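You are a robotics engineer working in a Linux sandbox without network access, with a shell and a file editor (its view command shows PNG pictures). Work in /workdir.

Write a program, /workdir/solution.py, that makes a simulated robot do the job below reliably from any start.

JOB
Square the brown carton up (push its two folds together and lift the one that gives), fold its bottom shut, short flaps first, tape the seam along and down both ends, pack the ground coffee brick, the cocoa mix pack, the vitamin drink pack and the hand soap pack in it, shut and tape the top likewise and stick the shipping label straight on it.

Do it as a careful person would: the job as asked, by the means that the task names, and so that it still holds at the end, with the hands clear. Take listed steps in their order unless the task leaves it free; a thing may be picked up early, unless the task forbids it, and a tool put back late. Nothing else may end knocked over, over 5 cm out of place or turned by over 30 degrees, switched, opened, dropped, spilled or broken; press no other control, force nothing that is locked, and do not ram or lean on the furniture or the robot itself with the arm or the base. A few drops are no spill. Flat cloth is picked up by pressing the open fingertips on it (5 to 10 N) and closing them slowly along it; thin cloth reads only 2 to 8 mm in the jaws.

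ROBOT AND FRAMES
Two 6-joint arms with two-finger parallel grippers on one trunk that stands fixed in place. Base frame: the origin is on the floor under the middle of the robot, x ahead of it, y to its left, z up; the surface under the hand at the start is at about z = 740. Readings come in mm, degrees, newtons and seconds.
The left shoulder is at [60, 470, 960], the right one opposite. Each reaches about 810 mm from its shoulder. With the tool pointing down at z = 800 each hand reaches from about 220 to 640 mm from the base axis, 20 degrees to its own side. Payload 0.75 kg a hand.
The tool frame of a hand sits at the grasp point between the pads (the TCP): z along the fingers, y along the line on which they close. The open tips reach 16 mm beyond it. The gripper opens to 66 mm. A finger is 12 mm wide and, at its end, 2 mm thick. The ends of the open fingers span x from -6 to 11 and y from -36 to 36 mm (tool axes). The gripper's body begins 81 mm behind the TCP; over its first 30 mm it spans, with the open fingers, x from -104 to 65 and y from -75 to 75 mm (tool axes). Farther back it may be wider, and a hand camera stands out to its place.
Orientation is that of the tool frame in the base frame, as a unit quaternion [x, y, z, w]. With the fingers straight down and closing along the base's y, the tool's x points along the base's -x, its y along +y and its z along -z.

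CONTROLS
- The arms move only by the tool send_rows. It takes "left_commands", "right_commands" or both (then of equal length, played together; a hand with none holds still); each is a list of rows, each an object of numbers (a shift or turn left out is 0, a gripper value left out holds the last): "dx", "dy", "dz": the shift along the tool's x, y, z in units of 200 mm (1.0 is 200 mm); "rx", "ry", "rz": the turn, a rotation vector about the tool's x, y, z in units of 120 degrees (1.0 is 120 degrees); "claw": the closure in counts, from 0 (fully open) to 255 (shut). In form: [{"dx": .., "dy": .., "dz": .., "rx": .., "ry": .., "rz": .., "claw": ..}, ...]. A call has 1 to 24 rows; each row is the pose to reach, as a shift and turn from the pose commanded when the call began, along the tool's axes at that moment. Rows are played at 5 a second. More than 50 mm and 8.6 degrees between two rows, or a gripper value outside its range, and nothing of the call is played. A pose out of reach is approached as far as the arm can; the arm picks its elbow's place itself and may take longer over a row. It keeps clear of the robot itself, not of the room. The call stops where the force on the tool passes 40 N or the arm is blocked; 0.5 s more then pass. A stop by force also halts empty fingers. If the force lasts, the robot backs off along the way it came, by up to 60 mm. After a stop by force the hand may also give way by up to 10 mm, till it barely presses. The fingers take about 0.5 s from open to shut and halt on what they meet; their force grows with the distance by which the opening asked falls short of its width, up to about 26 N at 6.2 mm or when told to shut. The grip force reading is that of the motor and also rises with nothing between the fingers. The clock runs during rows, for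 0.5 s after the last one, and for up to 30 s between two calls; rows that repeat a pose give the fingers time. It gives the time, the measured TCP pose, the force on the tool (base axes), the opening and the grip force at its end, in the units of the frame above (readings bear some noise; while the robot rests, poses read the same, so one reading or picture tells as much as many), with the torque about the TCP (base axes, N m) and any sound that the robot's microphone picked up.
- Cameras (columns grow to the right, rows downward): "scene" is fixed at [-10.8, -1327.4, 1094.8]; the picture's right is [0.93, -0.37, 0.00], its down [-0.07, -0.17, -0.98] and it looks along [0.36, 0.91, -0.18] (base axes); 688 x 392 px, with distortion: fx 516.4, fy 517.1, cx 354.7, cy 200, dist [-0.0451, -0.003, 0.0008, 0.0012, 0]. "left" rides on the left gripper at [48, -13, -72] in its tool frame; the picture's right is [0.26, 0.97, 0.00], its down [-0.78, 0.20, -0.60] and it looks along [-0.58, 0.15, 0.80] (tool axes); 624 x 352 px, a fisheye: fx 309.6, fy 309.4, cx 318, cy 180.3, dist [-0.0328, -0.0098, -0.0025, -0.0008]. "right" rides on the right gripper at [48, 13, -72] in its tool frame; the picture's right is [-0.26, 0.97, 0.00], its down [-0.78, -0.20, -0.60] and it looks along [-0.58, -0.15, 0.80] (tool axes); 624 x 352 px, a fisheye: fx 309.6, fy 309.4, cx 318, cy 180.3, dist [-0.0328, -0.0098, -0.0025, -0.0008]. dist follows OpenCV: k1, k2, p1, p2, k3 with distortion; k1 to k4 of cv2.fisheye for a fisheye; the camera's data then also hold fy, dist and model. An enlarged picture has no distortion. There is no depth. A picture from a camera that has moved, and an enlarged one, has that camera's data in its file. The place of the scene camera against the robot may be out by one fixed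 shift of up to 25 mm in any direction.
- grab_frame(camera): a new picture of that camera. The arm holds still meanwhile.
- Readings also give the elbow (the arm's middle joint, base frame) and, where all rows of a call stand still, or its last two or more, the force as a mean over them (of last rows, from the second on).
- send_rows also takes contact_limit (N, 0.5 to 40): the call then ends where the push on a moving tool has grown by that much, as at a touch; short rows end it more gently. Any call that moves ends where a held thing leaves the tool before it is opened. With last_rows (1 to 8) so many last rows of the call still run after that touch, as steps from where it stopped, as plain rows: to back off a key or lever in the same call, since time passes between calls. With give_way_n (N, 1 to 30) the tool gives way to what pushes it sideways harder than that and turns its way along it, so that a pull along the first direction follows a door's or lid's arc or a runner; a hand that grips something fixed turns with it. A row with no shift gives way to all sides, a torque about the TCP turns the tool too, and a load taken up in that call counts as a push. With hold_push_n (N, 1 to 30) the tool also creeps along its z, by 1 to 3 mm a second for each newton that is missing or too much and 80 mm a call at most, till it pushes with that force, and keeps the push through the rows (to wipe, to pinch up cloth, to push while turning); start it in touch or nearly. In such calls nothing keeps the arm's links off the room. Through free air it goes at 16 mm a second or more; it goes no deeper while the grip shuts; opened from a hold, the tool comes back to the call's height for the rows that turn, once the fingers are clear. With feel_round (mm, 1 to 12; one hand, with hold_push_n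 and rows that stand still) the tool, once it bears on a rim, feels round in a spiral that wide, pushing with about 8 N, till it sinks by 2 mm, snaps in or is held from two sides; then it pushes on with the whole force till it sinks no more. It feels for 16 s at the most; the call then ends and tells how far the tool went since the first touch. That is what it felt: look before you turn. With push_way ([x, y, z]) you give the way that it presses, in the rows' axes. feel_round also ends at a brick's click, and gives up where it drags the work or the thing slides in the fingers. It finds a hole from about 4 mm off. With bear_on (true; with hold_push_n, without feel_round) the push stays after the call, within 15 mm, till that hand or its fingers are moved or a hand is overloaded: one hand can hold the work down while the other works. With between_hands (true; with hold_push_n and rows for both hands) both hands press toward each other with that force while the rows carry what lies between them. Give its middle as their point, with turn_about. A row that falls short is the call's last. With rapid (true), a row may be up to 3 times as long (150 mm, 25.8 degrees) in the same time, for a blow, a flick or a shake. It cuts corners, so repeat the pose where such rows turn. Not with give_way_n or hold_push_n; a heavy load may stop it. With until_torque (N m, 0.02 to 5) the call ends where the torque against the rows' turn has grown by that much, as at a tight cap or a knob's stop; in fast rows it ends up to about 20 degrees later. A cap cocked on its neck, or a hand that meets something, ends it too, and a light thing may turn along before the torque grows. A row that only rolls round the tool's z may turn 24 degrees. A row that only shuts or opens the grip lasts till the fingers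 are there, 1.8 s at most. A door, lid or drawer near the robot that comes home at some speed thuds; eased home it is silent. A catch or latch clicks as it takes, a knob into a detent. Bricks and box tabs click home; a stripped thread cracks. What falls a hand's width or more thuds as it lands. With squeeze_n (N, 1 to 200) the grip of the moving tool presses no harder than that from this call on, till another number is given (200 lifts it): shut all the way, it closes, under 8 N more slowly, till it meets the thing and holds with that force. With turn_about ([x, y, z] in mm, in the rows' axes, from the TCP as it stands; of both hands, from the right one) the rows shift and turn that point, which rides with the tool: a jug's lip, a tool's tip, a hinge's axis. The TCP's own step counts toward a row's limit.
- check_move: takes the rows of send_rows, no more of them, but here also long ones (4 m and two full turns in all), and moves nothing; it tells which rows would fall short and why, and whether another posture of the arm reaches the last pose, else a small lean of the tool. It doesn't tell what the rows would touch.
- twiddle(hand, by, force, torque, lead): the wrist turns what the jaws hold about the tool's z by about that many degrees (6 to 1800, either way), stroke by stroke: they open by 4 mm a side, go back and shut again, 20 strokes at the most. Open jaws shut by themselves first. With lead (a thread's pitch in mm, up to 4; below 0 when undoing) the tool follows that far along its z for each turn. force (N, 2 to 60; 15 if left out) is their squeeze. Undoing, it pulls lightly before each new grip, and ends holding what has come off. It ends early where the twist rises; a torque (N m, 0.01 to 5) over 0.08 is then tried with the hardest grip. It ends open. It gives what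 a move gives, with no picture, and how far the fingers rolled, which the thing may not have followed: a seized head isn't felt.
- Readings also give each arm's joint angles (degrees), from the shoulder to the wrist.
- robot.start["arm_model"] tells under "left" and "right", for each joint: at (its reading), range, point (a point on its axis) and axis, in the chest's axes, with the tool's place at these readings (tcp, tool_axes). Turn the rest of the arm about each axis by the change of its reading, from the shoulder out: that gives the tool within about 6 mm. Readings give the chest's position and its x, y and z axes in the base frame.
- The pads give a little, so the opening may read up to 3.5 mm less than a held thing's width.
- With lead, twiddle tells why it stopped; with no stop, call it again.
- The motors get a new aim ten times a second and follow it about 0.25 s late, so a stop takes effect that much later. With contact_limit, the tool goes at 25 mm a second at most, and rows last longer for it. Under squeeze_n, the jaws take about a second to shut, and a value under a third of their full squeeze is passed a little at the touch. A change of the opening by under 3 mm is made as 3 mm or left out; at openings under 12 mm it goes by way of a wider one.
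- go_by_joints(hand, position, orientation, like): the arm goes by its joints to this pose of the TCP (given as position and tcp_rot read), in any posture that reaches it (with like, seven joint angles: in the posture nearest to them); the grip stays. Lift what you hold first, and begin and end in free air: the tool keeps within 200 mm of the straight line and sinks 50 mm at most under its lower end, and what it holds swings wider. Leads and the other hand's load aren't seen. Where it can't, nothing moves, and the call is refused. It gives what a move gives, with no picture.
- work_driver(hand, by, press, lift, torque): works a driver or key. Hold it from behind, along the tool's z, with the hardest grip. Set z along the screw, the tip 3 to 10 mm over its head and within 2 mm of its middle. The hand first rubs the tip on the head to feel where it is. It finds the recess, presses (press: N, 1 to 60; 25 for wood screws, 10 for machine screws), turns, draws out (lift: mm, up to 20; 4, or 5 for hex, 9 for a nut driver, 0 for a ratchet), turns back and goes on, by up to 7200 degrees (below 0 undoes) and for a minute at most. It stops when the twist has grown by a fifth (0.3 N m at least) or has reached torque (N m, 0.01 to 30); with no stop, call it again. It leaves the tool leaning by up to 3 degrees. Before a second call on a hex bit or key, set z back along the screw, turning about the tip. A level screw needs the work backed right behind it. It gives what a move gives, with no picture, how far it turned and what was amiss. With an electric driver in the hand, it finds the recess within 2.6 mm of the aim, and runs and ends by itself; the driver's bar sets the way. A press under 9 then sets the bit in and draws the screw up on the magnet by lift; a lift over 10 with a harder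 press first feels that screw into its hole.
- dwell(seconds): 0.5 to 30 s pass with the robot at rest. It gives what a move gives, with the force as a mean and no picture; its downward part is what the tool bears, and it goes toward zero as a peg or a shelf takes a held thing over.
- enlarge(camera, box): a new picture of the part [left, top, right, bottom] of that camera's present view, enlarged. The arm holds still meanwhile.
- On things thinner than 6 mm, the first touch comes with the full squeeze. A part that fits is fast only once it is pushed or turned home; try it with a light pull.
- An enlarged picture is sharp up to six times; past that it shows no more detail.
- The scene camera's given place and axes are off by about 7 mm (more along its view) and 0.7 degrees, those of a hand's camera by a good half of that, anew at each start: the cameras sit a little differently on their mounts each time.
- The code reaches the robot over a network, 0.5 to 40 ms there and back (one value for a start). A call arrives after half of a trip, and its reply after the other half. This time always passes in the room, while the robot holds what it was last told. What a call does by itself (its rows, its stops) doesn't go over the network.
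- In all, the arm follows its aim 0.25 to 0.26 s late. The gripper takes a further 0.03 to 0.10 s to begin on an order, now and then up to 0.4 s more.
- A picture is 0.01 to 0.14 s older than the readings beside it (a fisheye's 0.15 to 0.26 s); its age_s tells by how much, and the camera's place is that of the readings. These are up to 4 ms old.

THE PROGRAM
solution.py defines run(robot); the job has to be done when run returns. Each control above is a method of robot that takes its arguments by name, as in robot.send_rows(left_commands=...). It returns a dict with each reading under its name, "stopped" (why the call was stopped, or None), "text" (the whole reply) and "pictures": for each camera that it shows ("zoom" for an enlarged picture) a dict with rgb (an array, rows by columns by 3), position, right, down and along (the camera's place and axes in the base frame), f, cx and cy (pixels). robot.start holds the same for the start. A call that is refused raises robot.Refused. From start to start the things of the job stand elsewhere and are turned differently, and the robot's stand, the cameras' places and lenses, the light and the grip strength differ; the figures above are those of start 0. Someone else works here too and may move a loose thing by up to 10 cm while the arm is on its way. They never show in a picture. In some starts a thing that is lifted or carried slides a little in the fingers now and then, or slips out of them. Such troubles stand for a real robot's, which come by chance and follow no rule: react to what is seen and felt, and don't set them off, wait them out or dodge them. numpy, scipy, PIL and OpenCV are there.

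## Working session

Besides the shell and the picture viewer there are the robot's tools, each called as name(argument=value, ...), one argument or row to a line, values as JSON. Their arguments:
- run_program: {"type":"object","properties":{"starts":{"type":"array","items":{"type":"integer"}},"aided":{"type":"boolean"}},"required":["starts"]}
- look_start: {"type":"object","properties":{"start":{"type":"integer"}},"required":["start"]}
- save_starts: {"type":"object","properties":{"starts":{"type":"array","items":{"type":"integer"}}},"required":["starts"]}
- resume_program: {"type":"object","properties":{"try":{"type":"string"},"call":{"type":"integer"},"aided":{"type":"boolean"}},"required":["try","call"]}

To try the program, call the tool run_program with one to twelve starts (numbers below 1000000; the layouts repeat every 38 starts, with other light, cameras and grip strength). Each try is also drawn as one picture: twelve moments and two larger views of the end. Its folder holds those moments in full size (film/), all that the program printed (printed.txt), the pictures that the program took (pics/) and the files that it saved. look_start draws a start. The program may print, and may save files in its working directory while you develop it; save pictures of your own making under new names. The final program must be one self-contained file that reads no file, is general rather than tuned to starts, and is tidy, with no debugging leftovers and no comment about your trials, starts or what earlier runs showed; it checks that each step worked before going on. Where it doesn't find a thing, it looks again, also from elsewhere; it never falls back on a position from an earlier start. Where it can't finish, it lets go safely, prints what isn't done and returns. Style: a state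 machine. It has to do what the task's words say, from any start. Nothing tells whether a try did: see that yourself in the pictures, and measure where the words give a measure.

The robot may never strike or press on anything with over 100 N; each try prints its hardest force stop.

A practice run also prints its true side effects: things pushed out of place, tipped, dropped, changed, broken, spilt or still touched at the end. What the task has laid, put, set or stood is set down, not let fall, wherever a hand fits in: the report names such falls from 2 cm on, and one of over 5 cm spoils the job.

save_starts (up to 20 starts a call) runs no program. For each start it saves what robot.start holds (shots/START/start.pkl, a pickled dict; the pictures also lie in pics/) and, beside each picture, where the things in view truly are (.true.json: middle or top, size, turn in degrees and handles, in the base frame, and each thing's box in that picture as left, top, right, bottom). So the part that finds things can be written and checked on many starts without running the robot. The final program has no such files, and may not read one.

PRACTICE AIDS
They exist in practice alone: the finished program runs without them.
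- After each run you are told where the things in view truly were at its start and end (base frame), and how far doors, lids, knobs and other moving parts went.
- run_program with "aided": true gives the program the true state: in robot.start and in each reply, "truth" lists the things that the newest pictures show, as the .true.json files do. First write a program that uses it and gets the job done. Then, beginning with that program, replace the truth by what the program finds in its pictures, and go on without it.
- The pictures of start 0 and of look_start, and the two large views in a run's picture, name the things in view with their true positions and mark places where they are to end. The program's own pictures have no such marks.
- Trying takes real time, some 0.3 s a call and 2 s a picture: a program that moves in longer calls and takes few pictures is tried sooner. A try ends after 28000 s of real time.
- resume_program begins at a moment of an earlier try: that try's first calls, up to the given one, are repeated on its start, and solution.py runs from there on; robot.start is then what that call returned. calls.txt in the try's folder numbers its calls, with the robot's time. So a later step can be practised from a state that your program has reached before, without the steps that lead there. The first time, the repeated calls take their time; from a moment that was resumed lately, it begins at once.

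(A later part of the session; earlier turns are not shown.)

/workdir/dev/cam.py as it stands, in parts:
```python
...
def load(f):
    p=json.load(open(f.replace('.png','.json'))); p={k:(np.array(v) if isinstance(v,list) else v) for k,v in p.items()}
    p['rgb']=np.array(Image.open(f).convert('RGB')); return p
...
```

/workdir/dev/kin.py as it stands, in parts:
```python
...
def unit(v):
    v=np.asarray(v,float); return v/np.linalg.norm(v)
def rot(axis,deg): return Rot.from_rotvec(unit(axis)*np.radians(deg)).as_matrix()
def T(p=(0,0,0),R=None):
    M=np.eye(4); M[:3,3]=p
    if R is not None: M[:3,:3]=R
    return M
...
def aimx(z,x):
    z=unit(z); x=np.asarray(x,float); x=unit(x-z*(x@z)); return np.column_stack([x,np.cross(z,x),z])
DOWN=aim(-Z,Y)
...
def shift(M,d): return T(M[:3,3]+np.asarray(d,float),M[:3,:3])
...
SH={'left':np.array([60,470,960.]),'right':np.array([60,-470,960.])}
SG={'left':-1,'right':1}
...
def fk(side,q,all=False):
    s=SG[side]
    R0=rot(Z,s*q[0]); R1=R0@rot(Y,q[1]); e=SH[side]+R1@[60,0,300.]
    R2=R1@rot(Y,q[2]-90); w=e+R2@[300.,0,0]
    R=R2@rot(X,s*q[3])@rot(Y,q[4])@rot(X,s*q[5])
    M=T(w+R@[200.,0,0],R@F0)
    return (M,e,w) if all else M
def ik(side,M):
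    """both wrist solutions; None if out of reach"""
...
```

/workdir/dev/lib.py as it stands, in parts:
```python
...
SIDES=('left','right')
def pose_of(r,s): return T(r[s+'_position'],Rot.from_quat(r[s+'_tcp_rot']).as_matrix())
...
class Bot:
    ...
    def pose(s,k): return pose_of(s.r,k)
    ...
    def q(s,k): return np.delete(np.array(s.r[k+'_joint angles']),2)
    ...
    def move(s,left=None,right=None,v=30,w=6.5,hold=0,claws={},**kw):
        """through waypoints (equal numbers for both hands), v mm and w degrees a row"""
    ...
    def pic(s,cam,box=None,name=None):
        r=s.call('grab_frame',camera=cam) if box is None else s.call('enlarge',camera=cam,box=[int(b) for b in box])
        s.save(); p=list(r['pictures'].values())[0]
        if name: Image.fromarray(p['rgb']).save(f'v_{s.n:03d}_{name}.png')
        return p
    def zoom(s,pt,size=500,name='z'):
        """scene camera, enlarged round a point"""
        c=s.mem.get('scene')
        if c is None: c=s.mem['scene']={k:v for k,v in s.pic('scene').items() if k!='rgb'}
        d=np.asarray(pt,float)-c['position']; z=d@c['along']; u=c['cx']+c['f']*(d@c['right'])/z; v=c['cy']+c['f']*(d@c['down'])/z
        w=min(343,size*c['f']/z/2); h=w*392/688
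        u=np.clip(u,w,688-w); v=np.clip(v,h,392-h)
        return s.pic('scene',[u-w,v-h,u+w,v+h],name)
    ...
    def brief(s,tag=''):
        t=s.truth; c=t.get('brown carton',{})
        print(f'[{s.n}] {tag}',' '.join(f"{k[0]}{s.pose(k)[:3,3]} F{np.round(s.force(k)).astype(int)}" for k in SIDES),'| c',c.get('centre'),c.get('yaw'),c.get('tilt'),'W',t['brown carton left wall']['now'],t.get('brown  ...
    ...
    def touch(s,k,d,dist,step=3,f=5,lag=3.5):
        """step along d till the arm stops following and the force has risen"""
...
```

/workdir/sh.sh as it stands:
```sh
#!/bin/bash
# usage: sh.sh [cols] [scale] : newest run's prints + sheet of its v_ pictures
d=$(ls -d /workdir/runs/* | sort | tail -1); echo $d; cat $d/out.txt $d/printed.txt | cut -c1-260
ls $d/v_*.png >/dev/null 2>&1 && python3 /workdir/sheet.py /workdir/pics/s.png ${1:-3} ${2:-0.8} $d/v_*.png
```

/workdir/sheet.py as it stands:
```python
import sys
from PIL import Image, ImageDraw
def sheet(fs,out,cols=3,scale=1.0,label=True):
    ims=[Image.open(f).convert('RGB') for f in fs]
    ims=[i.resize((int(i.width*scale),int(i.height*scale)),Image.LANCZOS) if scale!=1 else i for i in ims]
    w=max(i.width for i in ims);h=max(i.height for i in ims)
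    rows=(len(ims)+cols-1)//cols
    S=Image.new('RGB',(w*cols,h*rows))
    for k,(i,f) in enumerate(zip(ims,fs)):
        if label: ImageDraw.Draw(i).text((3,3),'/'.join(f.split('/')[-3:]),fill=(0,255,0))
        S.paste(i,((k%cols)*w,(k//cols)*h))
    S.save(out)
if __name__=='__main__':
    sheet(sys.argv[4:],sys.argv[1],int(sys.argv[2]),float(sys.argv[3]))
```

run_program(
  starts=[19],
  aided=true,
)

```text
start 19: the program ran to its end; ended at 24 s after 26 calls; force stops 0; side effects: wj carton is still touched; wj carton right is still touched; wj carton back is still touched; wj carton left is still touched; picture: runs/011_start19/film.png
truly, at the start (base frame, mm): brown carton middle [470.0, -85.0, 742.0], turned -90.0 degrees; ground coffee brick middle [341.0, 121.0, 760.0], turned 0.0 degrees; brown carton inside top [425.0, -85.0, 818.0], turned -90.0 degrees; cocoa mix pack middle [356.0, 246.0, 758.0], turned -80.0 degrees; vitamin drink pack middle [490.0, 235.0, 755.0], turned 71.0 degrees; hand soap pack middle [603.0, 275.0, 755.0], turned -60.0 degrees; shipping label middle [595.0, 150.0, 815.0], turned -90.0 degrees; brown carton front bottom flap middle [381.0, -85.0, 742.0], turned to 0.0 degrees (shut 90.0, open 0.0); brown carton left bottom flap middle [385.0, -50.0, 748.0], turned to 0.0 degrees (shut 90.0, open 0.0); brown carton left wall middle [470.0, -50.0, 748.0], turned to 2.0 degrees (shut 90.0, open 0.0); brown carton back bottom flap middle [381.0, -235.0, 751.0], turned to 0.0 degrees (shut 90.0, open 0.0); brown carton back wall middle [470.0, -235.0, 751.0], turned to 178.0 degrees (shut 90.0, open 0.0); brown carton right bottom flap middle [385.0, -270.0, 744.0], turned to -0.0 degrees (shut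 90.0, open 0.0); brown carton left top flap middle [555.0, -50.0, 748.0], turned to 0.0 degrees (shut 90.0, open 0.0); brown carton right wall middle [470.0, -270.0, 744.0], turned to 2.0 degrees (shut 90.0, open 0.0); brown carton front top flap middle [559.0, -85.0, 742.0], turned to 0.0 degrees (shut 90.0, open 0.0)
truly, at the end (base frame, mm): brown carton middle [477.0, -86.0, 742.0], turned -93.0 degrees; ground coffee brick middle [341.0, 121.0, 760.0], turned 0.0 degrees; brown carton inside top [432.0, -84.0, 818.0], turned -93.0 degrees; cocoa mix pack middle [356.0, 246.0, 758.0], turned -80.0 degrees; vitamin drink pack middle [490.0, 235.0, 755.0], turned 71.0 degrees; hand soap pack middle [603.0, 275.0, 755.0], turned -60.0 degrees; shipping label middle [595.0, 150.0, 815.0], turned -90.0 degrees; brown carton left wall middle [478.0, -50.0, 753.0], turned to 5.4 degrees (shut 90.0, open 0.0); brown carton right wall middle [468.0, -271.0, 749.0], turned to 5.4 degrees (shut 90.0, open 0.0); brown carton left top flap middle [563.0, -54.0, 753.0], turned to 0.0 degrees (shut 90.0, open 0.0); red tape gun middle [489.0, -476.0, 769.0], turned 10.0 degrees; brown carton back wall middle [470.0, -235.0, 760.0], turned to 174.6 degrees (shut 90.0, open 0.0); brown carton left bottom flap middle [394.0, -46.0, 753.0], turned to 0.0 degrees (shut 90.0, open 0.0); brown carton right bottom flap middle [383.0, -266.0, 749.0], turned to -0.0 degrees (shut 90.0, open 0.0); brown carton back top flap middle [558.0, -239.0, 760.0], turned to 0.0 degrees (shut 90.0, open 0.0); brown carton front top flap middle [565.0, -90.0, 742.0], turned to 0.0 degrees (shut 90.0, open 0.0)
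truly, parts that move: brown carton front bottom flap turns from 90 (shut) to 0 (open) degrees: 0 at the start, 0 to 0 on the way, 0 at the end; brown carton left bottom flap turns from 90 (shut) to 0 (open) degrees: 0 at the start, 0 to 0 on the way, 0 at the end; brown carton left wall turns from 90 (shut) to 0 (open) degrees: 2 at the start, 2 to 5.4 on the way, 5.4 at the end; brown carton back bottom flap turns from 90 (shut) to 0 (open) degrees: 0 at the start, 0 to 0 on the way, 0 at the end; brown carton back wall turns from 90 (shut) to 0 (open) degrees: 178 at the start, 174.6 to 178 on the way, 174.6 at the end; brown carton right bottom flap turns from 90 (shut) to 0 (open) degrees: -0 at the start, -0 to -0 on the way, -0 at the end; brown carton left top flap turns from 90 (shut) to 0 (open) degrees: 0 at the start, 0 to 0 on the way, 0 at the end; brown carton right wall turns from 90 (shut) to 0 (open) degrees: 2 at the start, 2 to 5.4 on the way, 5.4 at the end
```

```bash
cd /workdir && ./sh.sh 3
```

```text
/workdir/runs/011_start19
[5] t=6.6 
    l: p [468.3  50.5 767.4] lag [-1.7  0.5 -0.6] [ 0.9  0.4 -0.5] F [ 2.1 -1.2  1.1] w 0.0 q [ 42  55  58  12  58 126]
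    r: p [ 467.7 -366.2  766.6] lag [-2.3  3.8 -1.4] [ 0.7  0.7 -0.3] F [ 0.3 -0.4  1.5] w 0.0 q [  6  33 106  28  44  76]
[14] t=13.0 touch
    l: p [468.1  50.7 748.7] lag [-1.9  0.7 -4.3] [ 0.9  0.7 -0.5] F [-3.8  3.2  4.2] w 0.0 q [ 42  57  58  12  57 126]
    r: p [ 466.4 -366.5  756.9] lag [-3.6  3.5  0.9] [0.6 0.7 0. ] F [-6.5 -3.4 12. ] w 0.0 q [  6  34 106  28  43  74]
[19] h=3 l[478.   30.5 748.9] F[-4  8  7] r[ 473.  -373.6  759.9] F[ 0  0 -2] | c [470.0, -88.0, 742.0] -90.0 0 W 2.0 2.0
[20] near l[478.1  30.2 748.9] F[-5 10  8] r[ 476.  -361.3  761.5] F[-3 -8  1] | c [470.0, -88.0, 742.0] -90.0 0 W 2.0 2.0
[21] pushed l[489.7  30.8 749.1] F[-12  27  16] r[ 481.2 -359.5  759.6] F[ -6 -23   2] | c [476.0, -86.0, 742.0] -93.0 0 W 2.0 2.0
[23] up 6 l[490.1  30.9 749.1] F[-11  26  14] r[ 477.8 -359.2  760.8] F[ -2 -23  -2] | c [476.0, -86.0, 742.0] -93.0 0 W 2.0 2.0
[24] up 14 l[490.6  30.8 749. ] F[-9 25 14] r[ 478.4 -358.5  770. ] F[  0 -23  -3] | c [477.0, -86.0, 742.0] -93.0 0 W 5.3 5.3
```

View /workdir/pics/s.png

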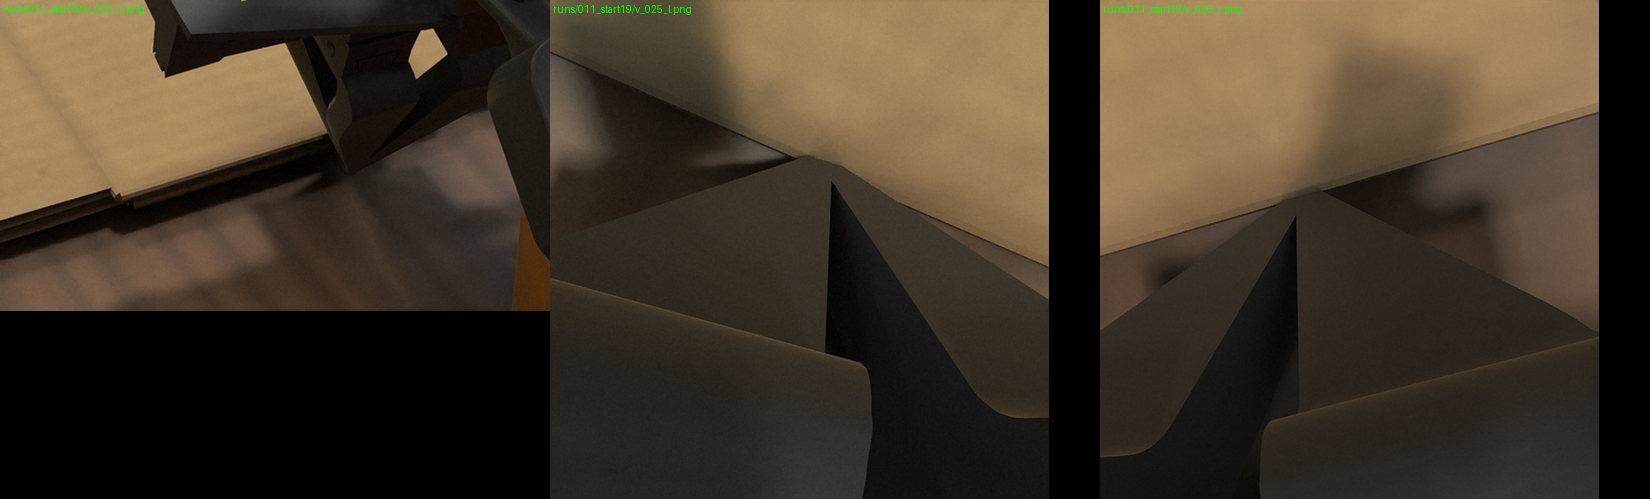

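```bash
cd /workdir
cat >> dev/lib.py <<'E'
def lean(deg,d):
    d=unit(d); return aimx(np.sin(np.radians(deg))*d-np.cos(np.radians(deg))*Z,d)
def sc(a): return np.sin(np.radians(a)),np.cos(np.radians(a))
E
cat > dev/exp.py <<'E'
from lib import *
def run(robot):
    b=Bot(robot,('011_start19',26)); b.verb=60; b.pic('scene')
    L=b.pose('left'); R=b.pose('right'); a0=5.3
    def arc(a): return shift(R,[0,150*(sc(a0)[1]-sc(a)[1]),150*(sc(a)[0]-sc(a0)[0])])
    for a,pr,pl in ((10,25,15),(15,15,10),(20,8,6),(30,5,3),(45,4,2)):
        b.move(left=shift(L,[-pl*.4,-pl,-2]),right=shift(arc(a),[0,pr,0]),v=6,hold=1); b.brief(f'arc {a}')
    b.zoom([470,-150,800],600)
    for a in (40,35,30,25,20,15):
        b.move(right=shift(arc(a),[0,-3,0]),v=6,hold=1); b.brief(f'back {a}')
    b.zoom([470,-150,800],600)
E
```

```text
(no output)
```

resume_program(
  try="011_start19",
  call=26,
  aided=true,
)

```text
start 19: the program ran to its end; ended at 41 s after 14 calls; force stops 0; side effects: wj carton is still touched; wj carton left is still touched; picture: runs/012_start19/film.png
truly, at the start (base frame, mm): brown carton middle [470.0, -85.0, 742.0], turned -90.0 degrees; ground coffee brick middle [341.0, 121.0, 760.0], turned 0.0 degrees; brown carton inside top [425.0, -85.0, 818.0], turned -90.0 degrees; cocoa mix pack middle [356.0, 246.0, 758.0], turned -80.0 degrees; vitamin drink pack middle [490.0, 235.0, 755.0], turned 71.0 degrees; hand soap pack middle [603.0, 275.0, 755.0], turned -60.0 degrees; shipping label middle [595.0, 150.0, 815.0], turned -90.0 degrees; brown carton front bottom flap middle [381.0, -85.0, 742.0], turned to 0.0 degrees (shut 90.0, open 0.0); brown carton left bottom flap middle [385.0, -50.0, 748.0], turned to 0.0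 degrees (shut 90.0, open 0.0); brown carton left wall middle [470.0, -50.0, 748.0], turned to 2.0 degrees (shut 90.0, open 0.0); brown carton back bottom flap middle [381.0, -235.0, 751.0], turned to 0.0 degrees (shut 90.0, open 0.0); brown carton back wall middle [470.0, -235.0, 751.0], turned to 178.0 degrees (shut 90.0, open 0.0); brown carton right bottom flap middle [385.0, -270.0, 744.0], turned to -0.0 degrees (shut 90.0, open 0.0); brown carton left top flap middle [555.0, -50.0, 748.0], turned to 0.0 degrees (shut 90.0, open 0.0); brown carton right wall middle [470.0, -270.0, 744.0], turned to 2.0 degrees (shut 90.0, open 0.0); brown carton front top flap middle [559.0, -85.0, 742.0], turned to 0.0 degrees (shut 90.0, open 0.0)
truly, at the end (base frame, mm): brown carton middle [481.0, -86.0, 742.0], turned -93.0 degrees; ground coffee brick middle [341.0, 121.0, 760.0], turned 0.0 degrees; brown carton inside top [437.0, -84.0, 818.0], turned -93.0 degrees; cocoa mix pack middle [356.0, 246.0, 758.0], turned -80.0 degrees; vitamin drink pack middle [490.0, 235.0, 755.0], turned 71.0 degrees; hand soap pack middle [603.0, 275.0, 755.0], turned -60.0 degrees; shipping label middle [595.0, 150.0, 815.0], turned -90.0 degrees; brown carton left wall middle [483.0, -49.0, 760.0], turned to 11.1 degrees (shut 90.0, open 0.0); brown carton right wall middle [470.0, -270.0, 756.0], turned to 11.1 degrees (shut 90.0, open 0.0); brown carton left top flap middle [568.0, -54.0, 760.0], turned to 0.0 degrees (shut 90.0, open 0.0); brown carton right top flap middle [555.0, -275.0, 756.0], turned to -0.0 degrees (shut 90.0, open 0.0); red tape gun middle [489.0, -476.0, 769.0], turned 10.0 degrees; brown carton back wall middle [473.0, -233.0, 774.0], turned to 168.9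 degrees (shut 90.0, open 0.0); brown carton left bottom flap middle [398.0, -45.0, 760.0], turned to 0.0 degrees (shut 90.0, open 0.0); brown carton right bottom flap middle [386.0, -265.0, 756.0], turned to -0.0 degrees (shut 90.0, open 0.0); brown carton back top flap middle [561.0, -238.0, 774.0], turned to 0.0 degrees (shut 90.0, open 0.0)
truly, parts that move: brown carton front bottom flap turns from 90 (shut) to 0 (open) degrees: 0 at the start, 0 to 0 on the way, 0 at the end; brown carton left bottom flap turns from 90 (shut) to 0 (open) degrees: 0 at the start, 0 to 0 on the way, 0 at the end; brown carton left wall turns from 90 (shut) to 0 (open) degrees: 2 at the start, 2 to 41.5 on the way, 11.1 at the end; brown carton back bottom flap turns from 90 (shut) to 0 (open) degrees: 0 at the start, 0 to 0 on the way, 0 at the end; brown carton back wall turns from 90 (shut) to 0 (open) degrees: 178 at the start, 138.5 to 178 on the way, 168.9 at the end; brown carton right bottom flap turns from 90 (shut) to 0 (open) degrees: -0 at the start, -0 to -0 on the way, -0 at the end; brown carton left top flap turns from 90 (shut) to 0 (open) degrees: 0 at the start, 0 to 0 on the way, 0 at the end; brown carton right wall turns from 90 (shut) to 0 (open) degrees: 2 at the start, 2 to 41.5 on the way, 11.1 at the end
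```

```bash
cd /workdir && ./sh.sh 3; d=$(ls -d runs/* | tail -1); head -3 $d/calls.txt; tail -2 $d/calls.txt
```

```text
/workdir/runs/012_start19
[28] arc 10 l[502.6  33.8 750. ] F[-12  22  12] r[ 479.1 -353.5  774.7] F[ -1 -17  -3] | c [485.0, -82.0, 742.0] -94.0 0 W 6.7 6.7
[29] arc 15 l[502.2  34.2 749.9] F[8 2 7] r[ 478.2 -351.9  786.9] F[ 3 -9 -3] | c [485.0, -82.0, 743.0] -95.0 1 W 9.8 9.8
[30] arc 20 l[502.2  34.3 749.9] F[3 4 4] r[ 476.9 -350.6  800. ] F[ 1 -7 -3] | c [485.0, -82.0, 747.0] -94.0 3 W 9.9 9.9
[31] arc 30 l[501.9  36.6 749.6] F[ 9 -1  5] r[ 479.4 -345.1  825.2] F[ -1 -11  -2] | c [486.0, -79.0, 754.0] -94.0 7 W 10.0 10.0
[32] arc 45 l[501.6  37.  749.6] F[11 -2  4] r[ 478.1 -316.1  856.9] F[-2 -4 -2] | c [485.0, -81.0, 742.0] -94.0 0 W 41.5 41.5
[34] back 40 l[501.5  36.6 749.6] F[ 8 -2  3] r[ 476.9 -327.7  848.8] F[ 0 -1  2] | c [485.0, -81.0, 745.0] -94.0 2 W 32.5 32.5
[35] back 35 l[501.1  36.4 749.6] F[ 7 -4  3] r[ 477.2 -333.9  838.6] F[ 1 -1  2] | c [484.0, -81.0, 745.0] -95.0 2 W 28.6 28.6
[36] back 30 l[500.4  36.1 749.6] F[ 8 -2  3] r[ 475.9 -339.4  828. ] F[1 1 2] | c [484.0, -81.0, 742.0] -94.0 0 W 11.1 11.1
[37] back 25 l[500.2  36.  749.6] F[ 7 -3  3] r[ 476.2 -344.5  816.2] F[1 0 1] | c [484.0, -81.0, 742.0] -94.0 0 W 11.1 11.1
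[38] back 20 l[500.   35.9 749.6] F[ 6 -1  2] r[ 476.1 -349.4  804.6] F[1 0 2] | c [484.0, -81.0, 742.0] -94.0 0 W 11.1 11.1
[39] back 15 l[495.1  30.9 749.4] F[ 4 -3  2] r[ 476.2 -354.5  793.1] F[1 0 2] | c [481.0, -86.0, 742.0] -93.0 0 W 11.1 11.1
1 1.3 s go_by_joints
2 2.0 s go_by_joints
3 2.0 s grab_frame
39 40.8 s send_rows
40 40.8 s enlarge
```

View /workdir/pics/s.png

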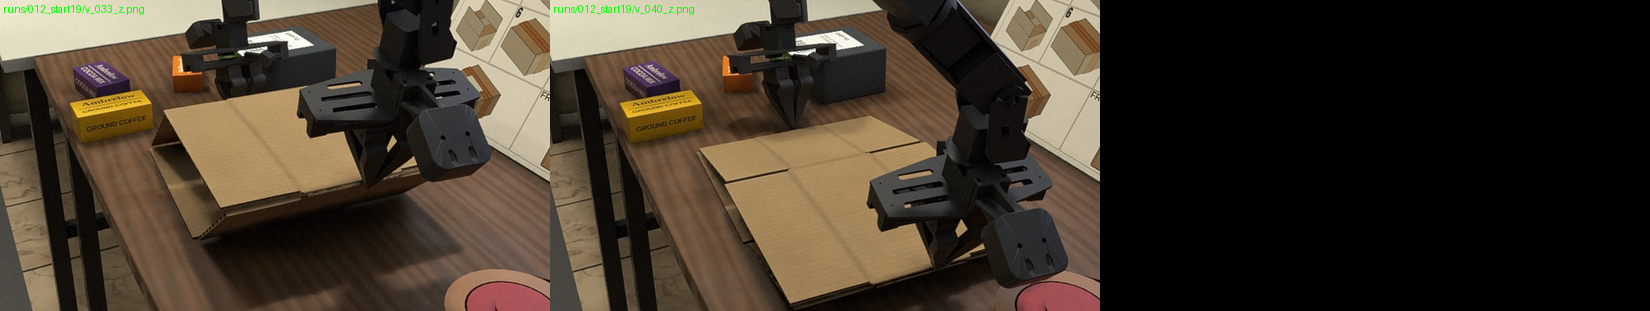

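```bash
cd /workdir/dev && cat >> kin.py <<'E'
def jac(side,q):
    """6x6: tool velocity (mm, rad) per rad of each joint"""
    s=SG[side]; R0=rot(Z,s*q[0]); R1=R0@rot(Y,q[1]); e=SH[side]+R1@[60,0,300.]
    R2=R1@rot(Y,q[2]-90); w=e+R2@[300.,0,0]; R3=R2@rot(X,s*q[3]); R4=R3@rot(Y,q[4]); p=w+R4@[200.,0,0]
    A=[s*Z,R0@Y,R0@Y,s*R2@X,R3@Y,s*R4@X]; P=[SH[side],SH[side],e,w,w,w]
    return np.array([np.r_[np.cross(a,p-o),a] for a,o in zip(A,P)]).T
E
python3 - <<'E'
from lib import *
np.set_printoptions(precision=3)
for run in ('008_start18','010_start19','012_start19'):
    h=pickle.load(open(f'../runs/{run}/hist.pkl','rb'))
    for k in SIDES:
        E=[];Tq=[]
        for n,s in h.items():
            r=s['r']; q=np.delete(r[k+'_joint angles'],2); qc=min(ik(k,s['cmd'][k]),key=lambda a:abs(a-q).sum())
            J=jac(k,q); J[:3]/=1000
            Tq.append(J.T@np.r_[r[k+'_wrist_force'],r[k+'_ft_torque']]); E.append(q-qc)
        E=np.array(E);Tq=np.array(Tq)
        fit=[np.polyfit(E[:,j],Tq[:,j],1) for j in range(6)]
        print(run,k,'Nm/deg',np.array([f[0] for f in fit]),'off',np.array([f[1] for f in fit]),'r',np.array([np.corrcoef(E[:,j],Tq[:,j])[0,1] for j in range(6)]))
E
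```

```text
008_start18 left Nm/deg [1.571 0.508 2.777 0.389 0.034 0.12 ] off [-0.308 -0.671 -0.086 -0.183  0.931  0.091] r [0.58  0.164 0.563 0.331 0.017 0.494]
008_start18 right Nm/deg [2.477 0.799 2.406 1.303 0.535 0.249] off [-0.428 -0.566  0.714 -0.128  0.183  0.011] r [0.986 0.538 0.624 0.972 0.314 0.881]
010_start19 left Nm/deg [2.207 0.112 0.629 0.383 0.814 0.048] off [ 0.31  -1.583  1.052  0.129  0.094 -0.021] r [0.809 0.053 0.387 0.426 0.485 0.332]
010_start19 right Nm/deg [2.264 1.397 2.395 0.99  0.518 0.138] off [-0.637 -1.779  0.568 -0.486  0.218  0.017] r [0.951 0.7   0.824 0.829 0.223 0.823]
012_start19 left Nm/deg [ 2.937 -0.609  2.263  1.227  1.225  0.013] off [ 0.165 -2.001  3.357  0.691 -0.532  0.   ] r [ 0.977 -0.311  0.783  0.91   0.32   0.148]
012_start19 right Nm/deg [ 2.392  0.938  2.045  1.373  0.792 -0.05 ] off [-0.951 -0.534  0.984 -0.667 -0.216  0.003] r [ 0.99   0.78   0.807  0.958  0.471 -0.293]
```

```bash
cd /workdir && cat > dev/exp.py <<'E'
from lib import *
def run(robot):
    b=Bot(robot); b.verb=60; rng=np.random.default_rng(0)
    b.move(left=T([500,420,850],DOWN),right=T([400,-250,850],DOWN),claws=dict(left=255,right=255))
    b.move(left=T([500,420,768],DOWN),right=T([400,-250,778],DOWN))
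    for k in SIDES: b.touch(k,-Z,40,f=10)
    q0={k:ik(k,b.cmd[k])[0] for k in SIDES}; log=[]
    b.comp=lambda k,M:M
    for i in range(40):
        b.move(**{k:fk(k,q0[k]+rng.uniform(-1,1,6)*[.8,.6,.6,1.5,1.5,1.5]) for k in SIDES},hold=2)
        log.append(({k:b.cmd[k].copy() for k in SIDES},b.r))
    np.set_printoptions(precision=3)
    for k in SIDES:
        E=[];Tq=[]
        for c,r in log:
            q=ik(k,pose_of(r,k))[0]*.5+.5*np.delete(r[k+'_joint angles'],2); qc=ik(k,c[k])[0]
            J=jac(k,q); J[:3]/=1000
            Tq.append(J.T@np.r_[r[k+'_mean force'],r[k+'_ft_torque']]); E.append(q-qc)
        E=np.array(E);Tq=np.array(Tq)
        fit=[np.polyfit(E[:,j],Tq[:,j],1) for j in range(6)]
        print(k,'Nm/deg',np.array([f[0] for f in fit]),'off',np.array([f[1] for f in fit]),'r',np.array([np.corrcoef(E[:,j],Tq[:,j])[0,1] for j in range(6)]),'sd',E.std(0))
E
```

```text
(no output)
```

run_program(
  starts=[18],
)

```text
start 18: the program ran to its end; ended at 60 s after 56 calls; force stops 0; side effects: wj carton back is still touched; picture: runs/013_start18/film.png
truly, at the start (base frame, mm): brown carton middle [420.0, -135.0, 742.0], turned -90.0 degrees; ground coffee brick middle [335.0, 60.0, 760.0], turned 0.0 degrees; brown carton inside top [375.0, -135.0, 818.0], turned -90.0 degrees; cocoa mix pack middle [321.0, 220.0, 758.0], turned 137.0 degrees; vitamin drink pack middle [428.0, 107.0, 755.0], turned -84.0 degrees; hand soap pack middle [451.0, 198.0, 755.0], turned 174.0 degrees; shipping label middle [545.0, 100.0, 815.0], turned -90.0 degrees; brown carton front bottom flap middle [331.0, -135.0, 742.0], turned to 0.0 degrees (shut 90.0, open 0.0); brown carton left bottom flap middle [335.0, -100.0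, 748.0], turned to 0.0 degrees (shut 90.0, open 0.0); label feeder middle [571.0, 100.0, 777.0], turned -90.0 degrees; brown carton left wall middle [420.0, -100.0, 748.0], turned to 2.0 degrees (shut 90.0, open 0.0); brown carton back bottom flap middle [331.0, -285.0, 751.0], turned to 0.0 degrees (shut 90.0, open 0.0); brown carton back wall middle [420.0, -285.0, 751.0], turned to 178.0 degrees (shut 90.0, open 0.0); brown carton right bottom flap middle [335.0, -320.0, 744.0], turned to -0.0 degrees (shut 90.0, open 0.0); brown carton left top flap middle [505.0, -100.0, 748.0], turned to 0.0 degrees (shut 90.0, open 0.0); brown carton front top flap middle [509.0, -135.0, 742.0], turned to 0.0 degrees (shut 90.0, open 0.0)
truly, at the end (base frame, mm): brown carton middle [427.0, -135.0, 742.0], turned -92.0 degrees; ground coffee brick middle [335.0, 60.0, 760.0], turned 0.0 degrees; cocoa mix pack middle [321.0, 220.0, 758.0], turned 137.0 degrees; vitamin drink pack middle [428.0, 107.0, 755.0], turned -84.0 degrees; hand soap pack middle [451.0, 198.0, 755.0], turned 174.0 degrees; shipping label middle [545.0, 100.0, 815.0], turned -90.0 degrees; brown carton back wall middle [421.0, -285.0, 751.0], turned to 178.0 degrees (shut 90.0, open 0.0); brown carton back bottom flap middle [333.0, -282.0, 751.0], turned to 0.0 degrees (shut 90.0, open 0.0); brown carton right wall middle [420.0, -320.0, 744.0], turned to 2.0 degrees (shut 90.0, open 0.0); brown carton right bottom flap middle [335.0, -317.0, 744.0], turned to 0.0 degrees (shut 90.0, open 0.0); brown carton back top flap middle [510.0, -288.0, 751.0], turned to 0.0 degrees (shut 90.0, open 0.0); brown carton front bottom flap middle [338.0, -132.0, 742.0], turned to 0.1 degrees (shut 90.0, open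 0.0); brown carton right top flap middle [505.0, -323.0, 744.0], turned to -0.0 degrees (shut 90.0, open 0.0); brown carton left wall middle [428.0, -100.0, 748.0], turned to 2.0 degrees (shut 90.0, open 0.0); brown carton left bottom flap middle [343.0, -97.0, 748.0], turned to 0.0 degrees (shut 90.0, open 0.0); brown carton front top flap middle [515.0, -138.0, 742.0], turned to 0.1 degrees (shut 90.0, open 0.0)
truly, parts that move: brown carton front bottom flap turns from 90 (shut) to 0 (open) degrees: 0 at the start, 0 to 0.1 on the way, 0.1 at the end; brown carton left bottom flap turns from 90 (shut) to 0 (open) degrees: 0 at the start, 0 to 0 on the way, 0 at the end; brown carton left wall turns from 90 (shut) to 0 (open) degrees: 2 at the start, 2 to 2 on the way, 2 at the end; brown carton back bottom flap turns from 90 (shut) to 0 (open) degrees: 0 at the start, 0 to 0 on the way, 0 at the end; brown carton back wall turns from 90 (shut) to 0 (open) degrees: 178 at the start, 178 to 178 on the way, 178 at the end; brown carton right bottom flap turns from 90 (shut) to 0 (open) degrees: -0 at the start, -0 to -0 on the way, 0 at the end; brown carton left top flap turns from 90 (shut) to 0 (open) degrees: 0 at the start, 0 to 0 on the way, 0 at the end; brown carton front top flap turns from 90 (shut) to 0 (open) degrees: 0 at the start, 0 to 0.1 on the way, 0.1 at the end
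```

```bash
cd /workdir && ./sh.sh 3
```

```text
/workdir/runs/013_start18
left Nm/deg [2.812 2.904 3.993 0.811 1.394 0.245] off [-0.311 -3.493  2.393 -0.436  0.239  0.118] r [0.939 0.554 0.723 0.912 0.859 0.898] sd [0.387 0.344 0.357 0.568 0.72  0.769]
right Nm/deg [2.571 2.58  3.548 0.784 1.189 0.089] off [-0.027 -3.187  0.734 -0.179 -0.341  0.014] r [0.933 0.562 0.786 0.881 0.812 0.575] sd [0.413 0.34  0.355 0.483 0.569 0.37 ]
```

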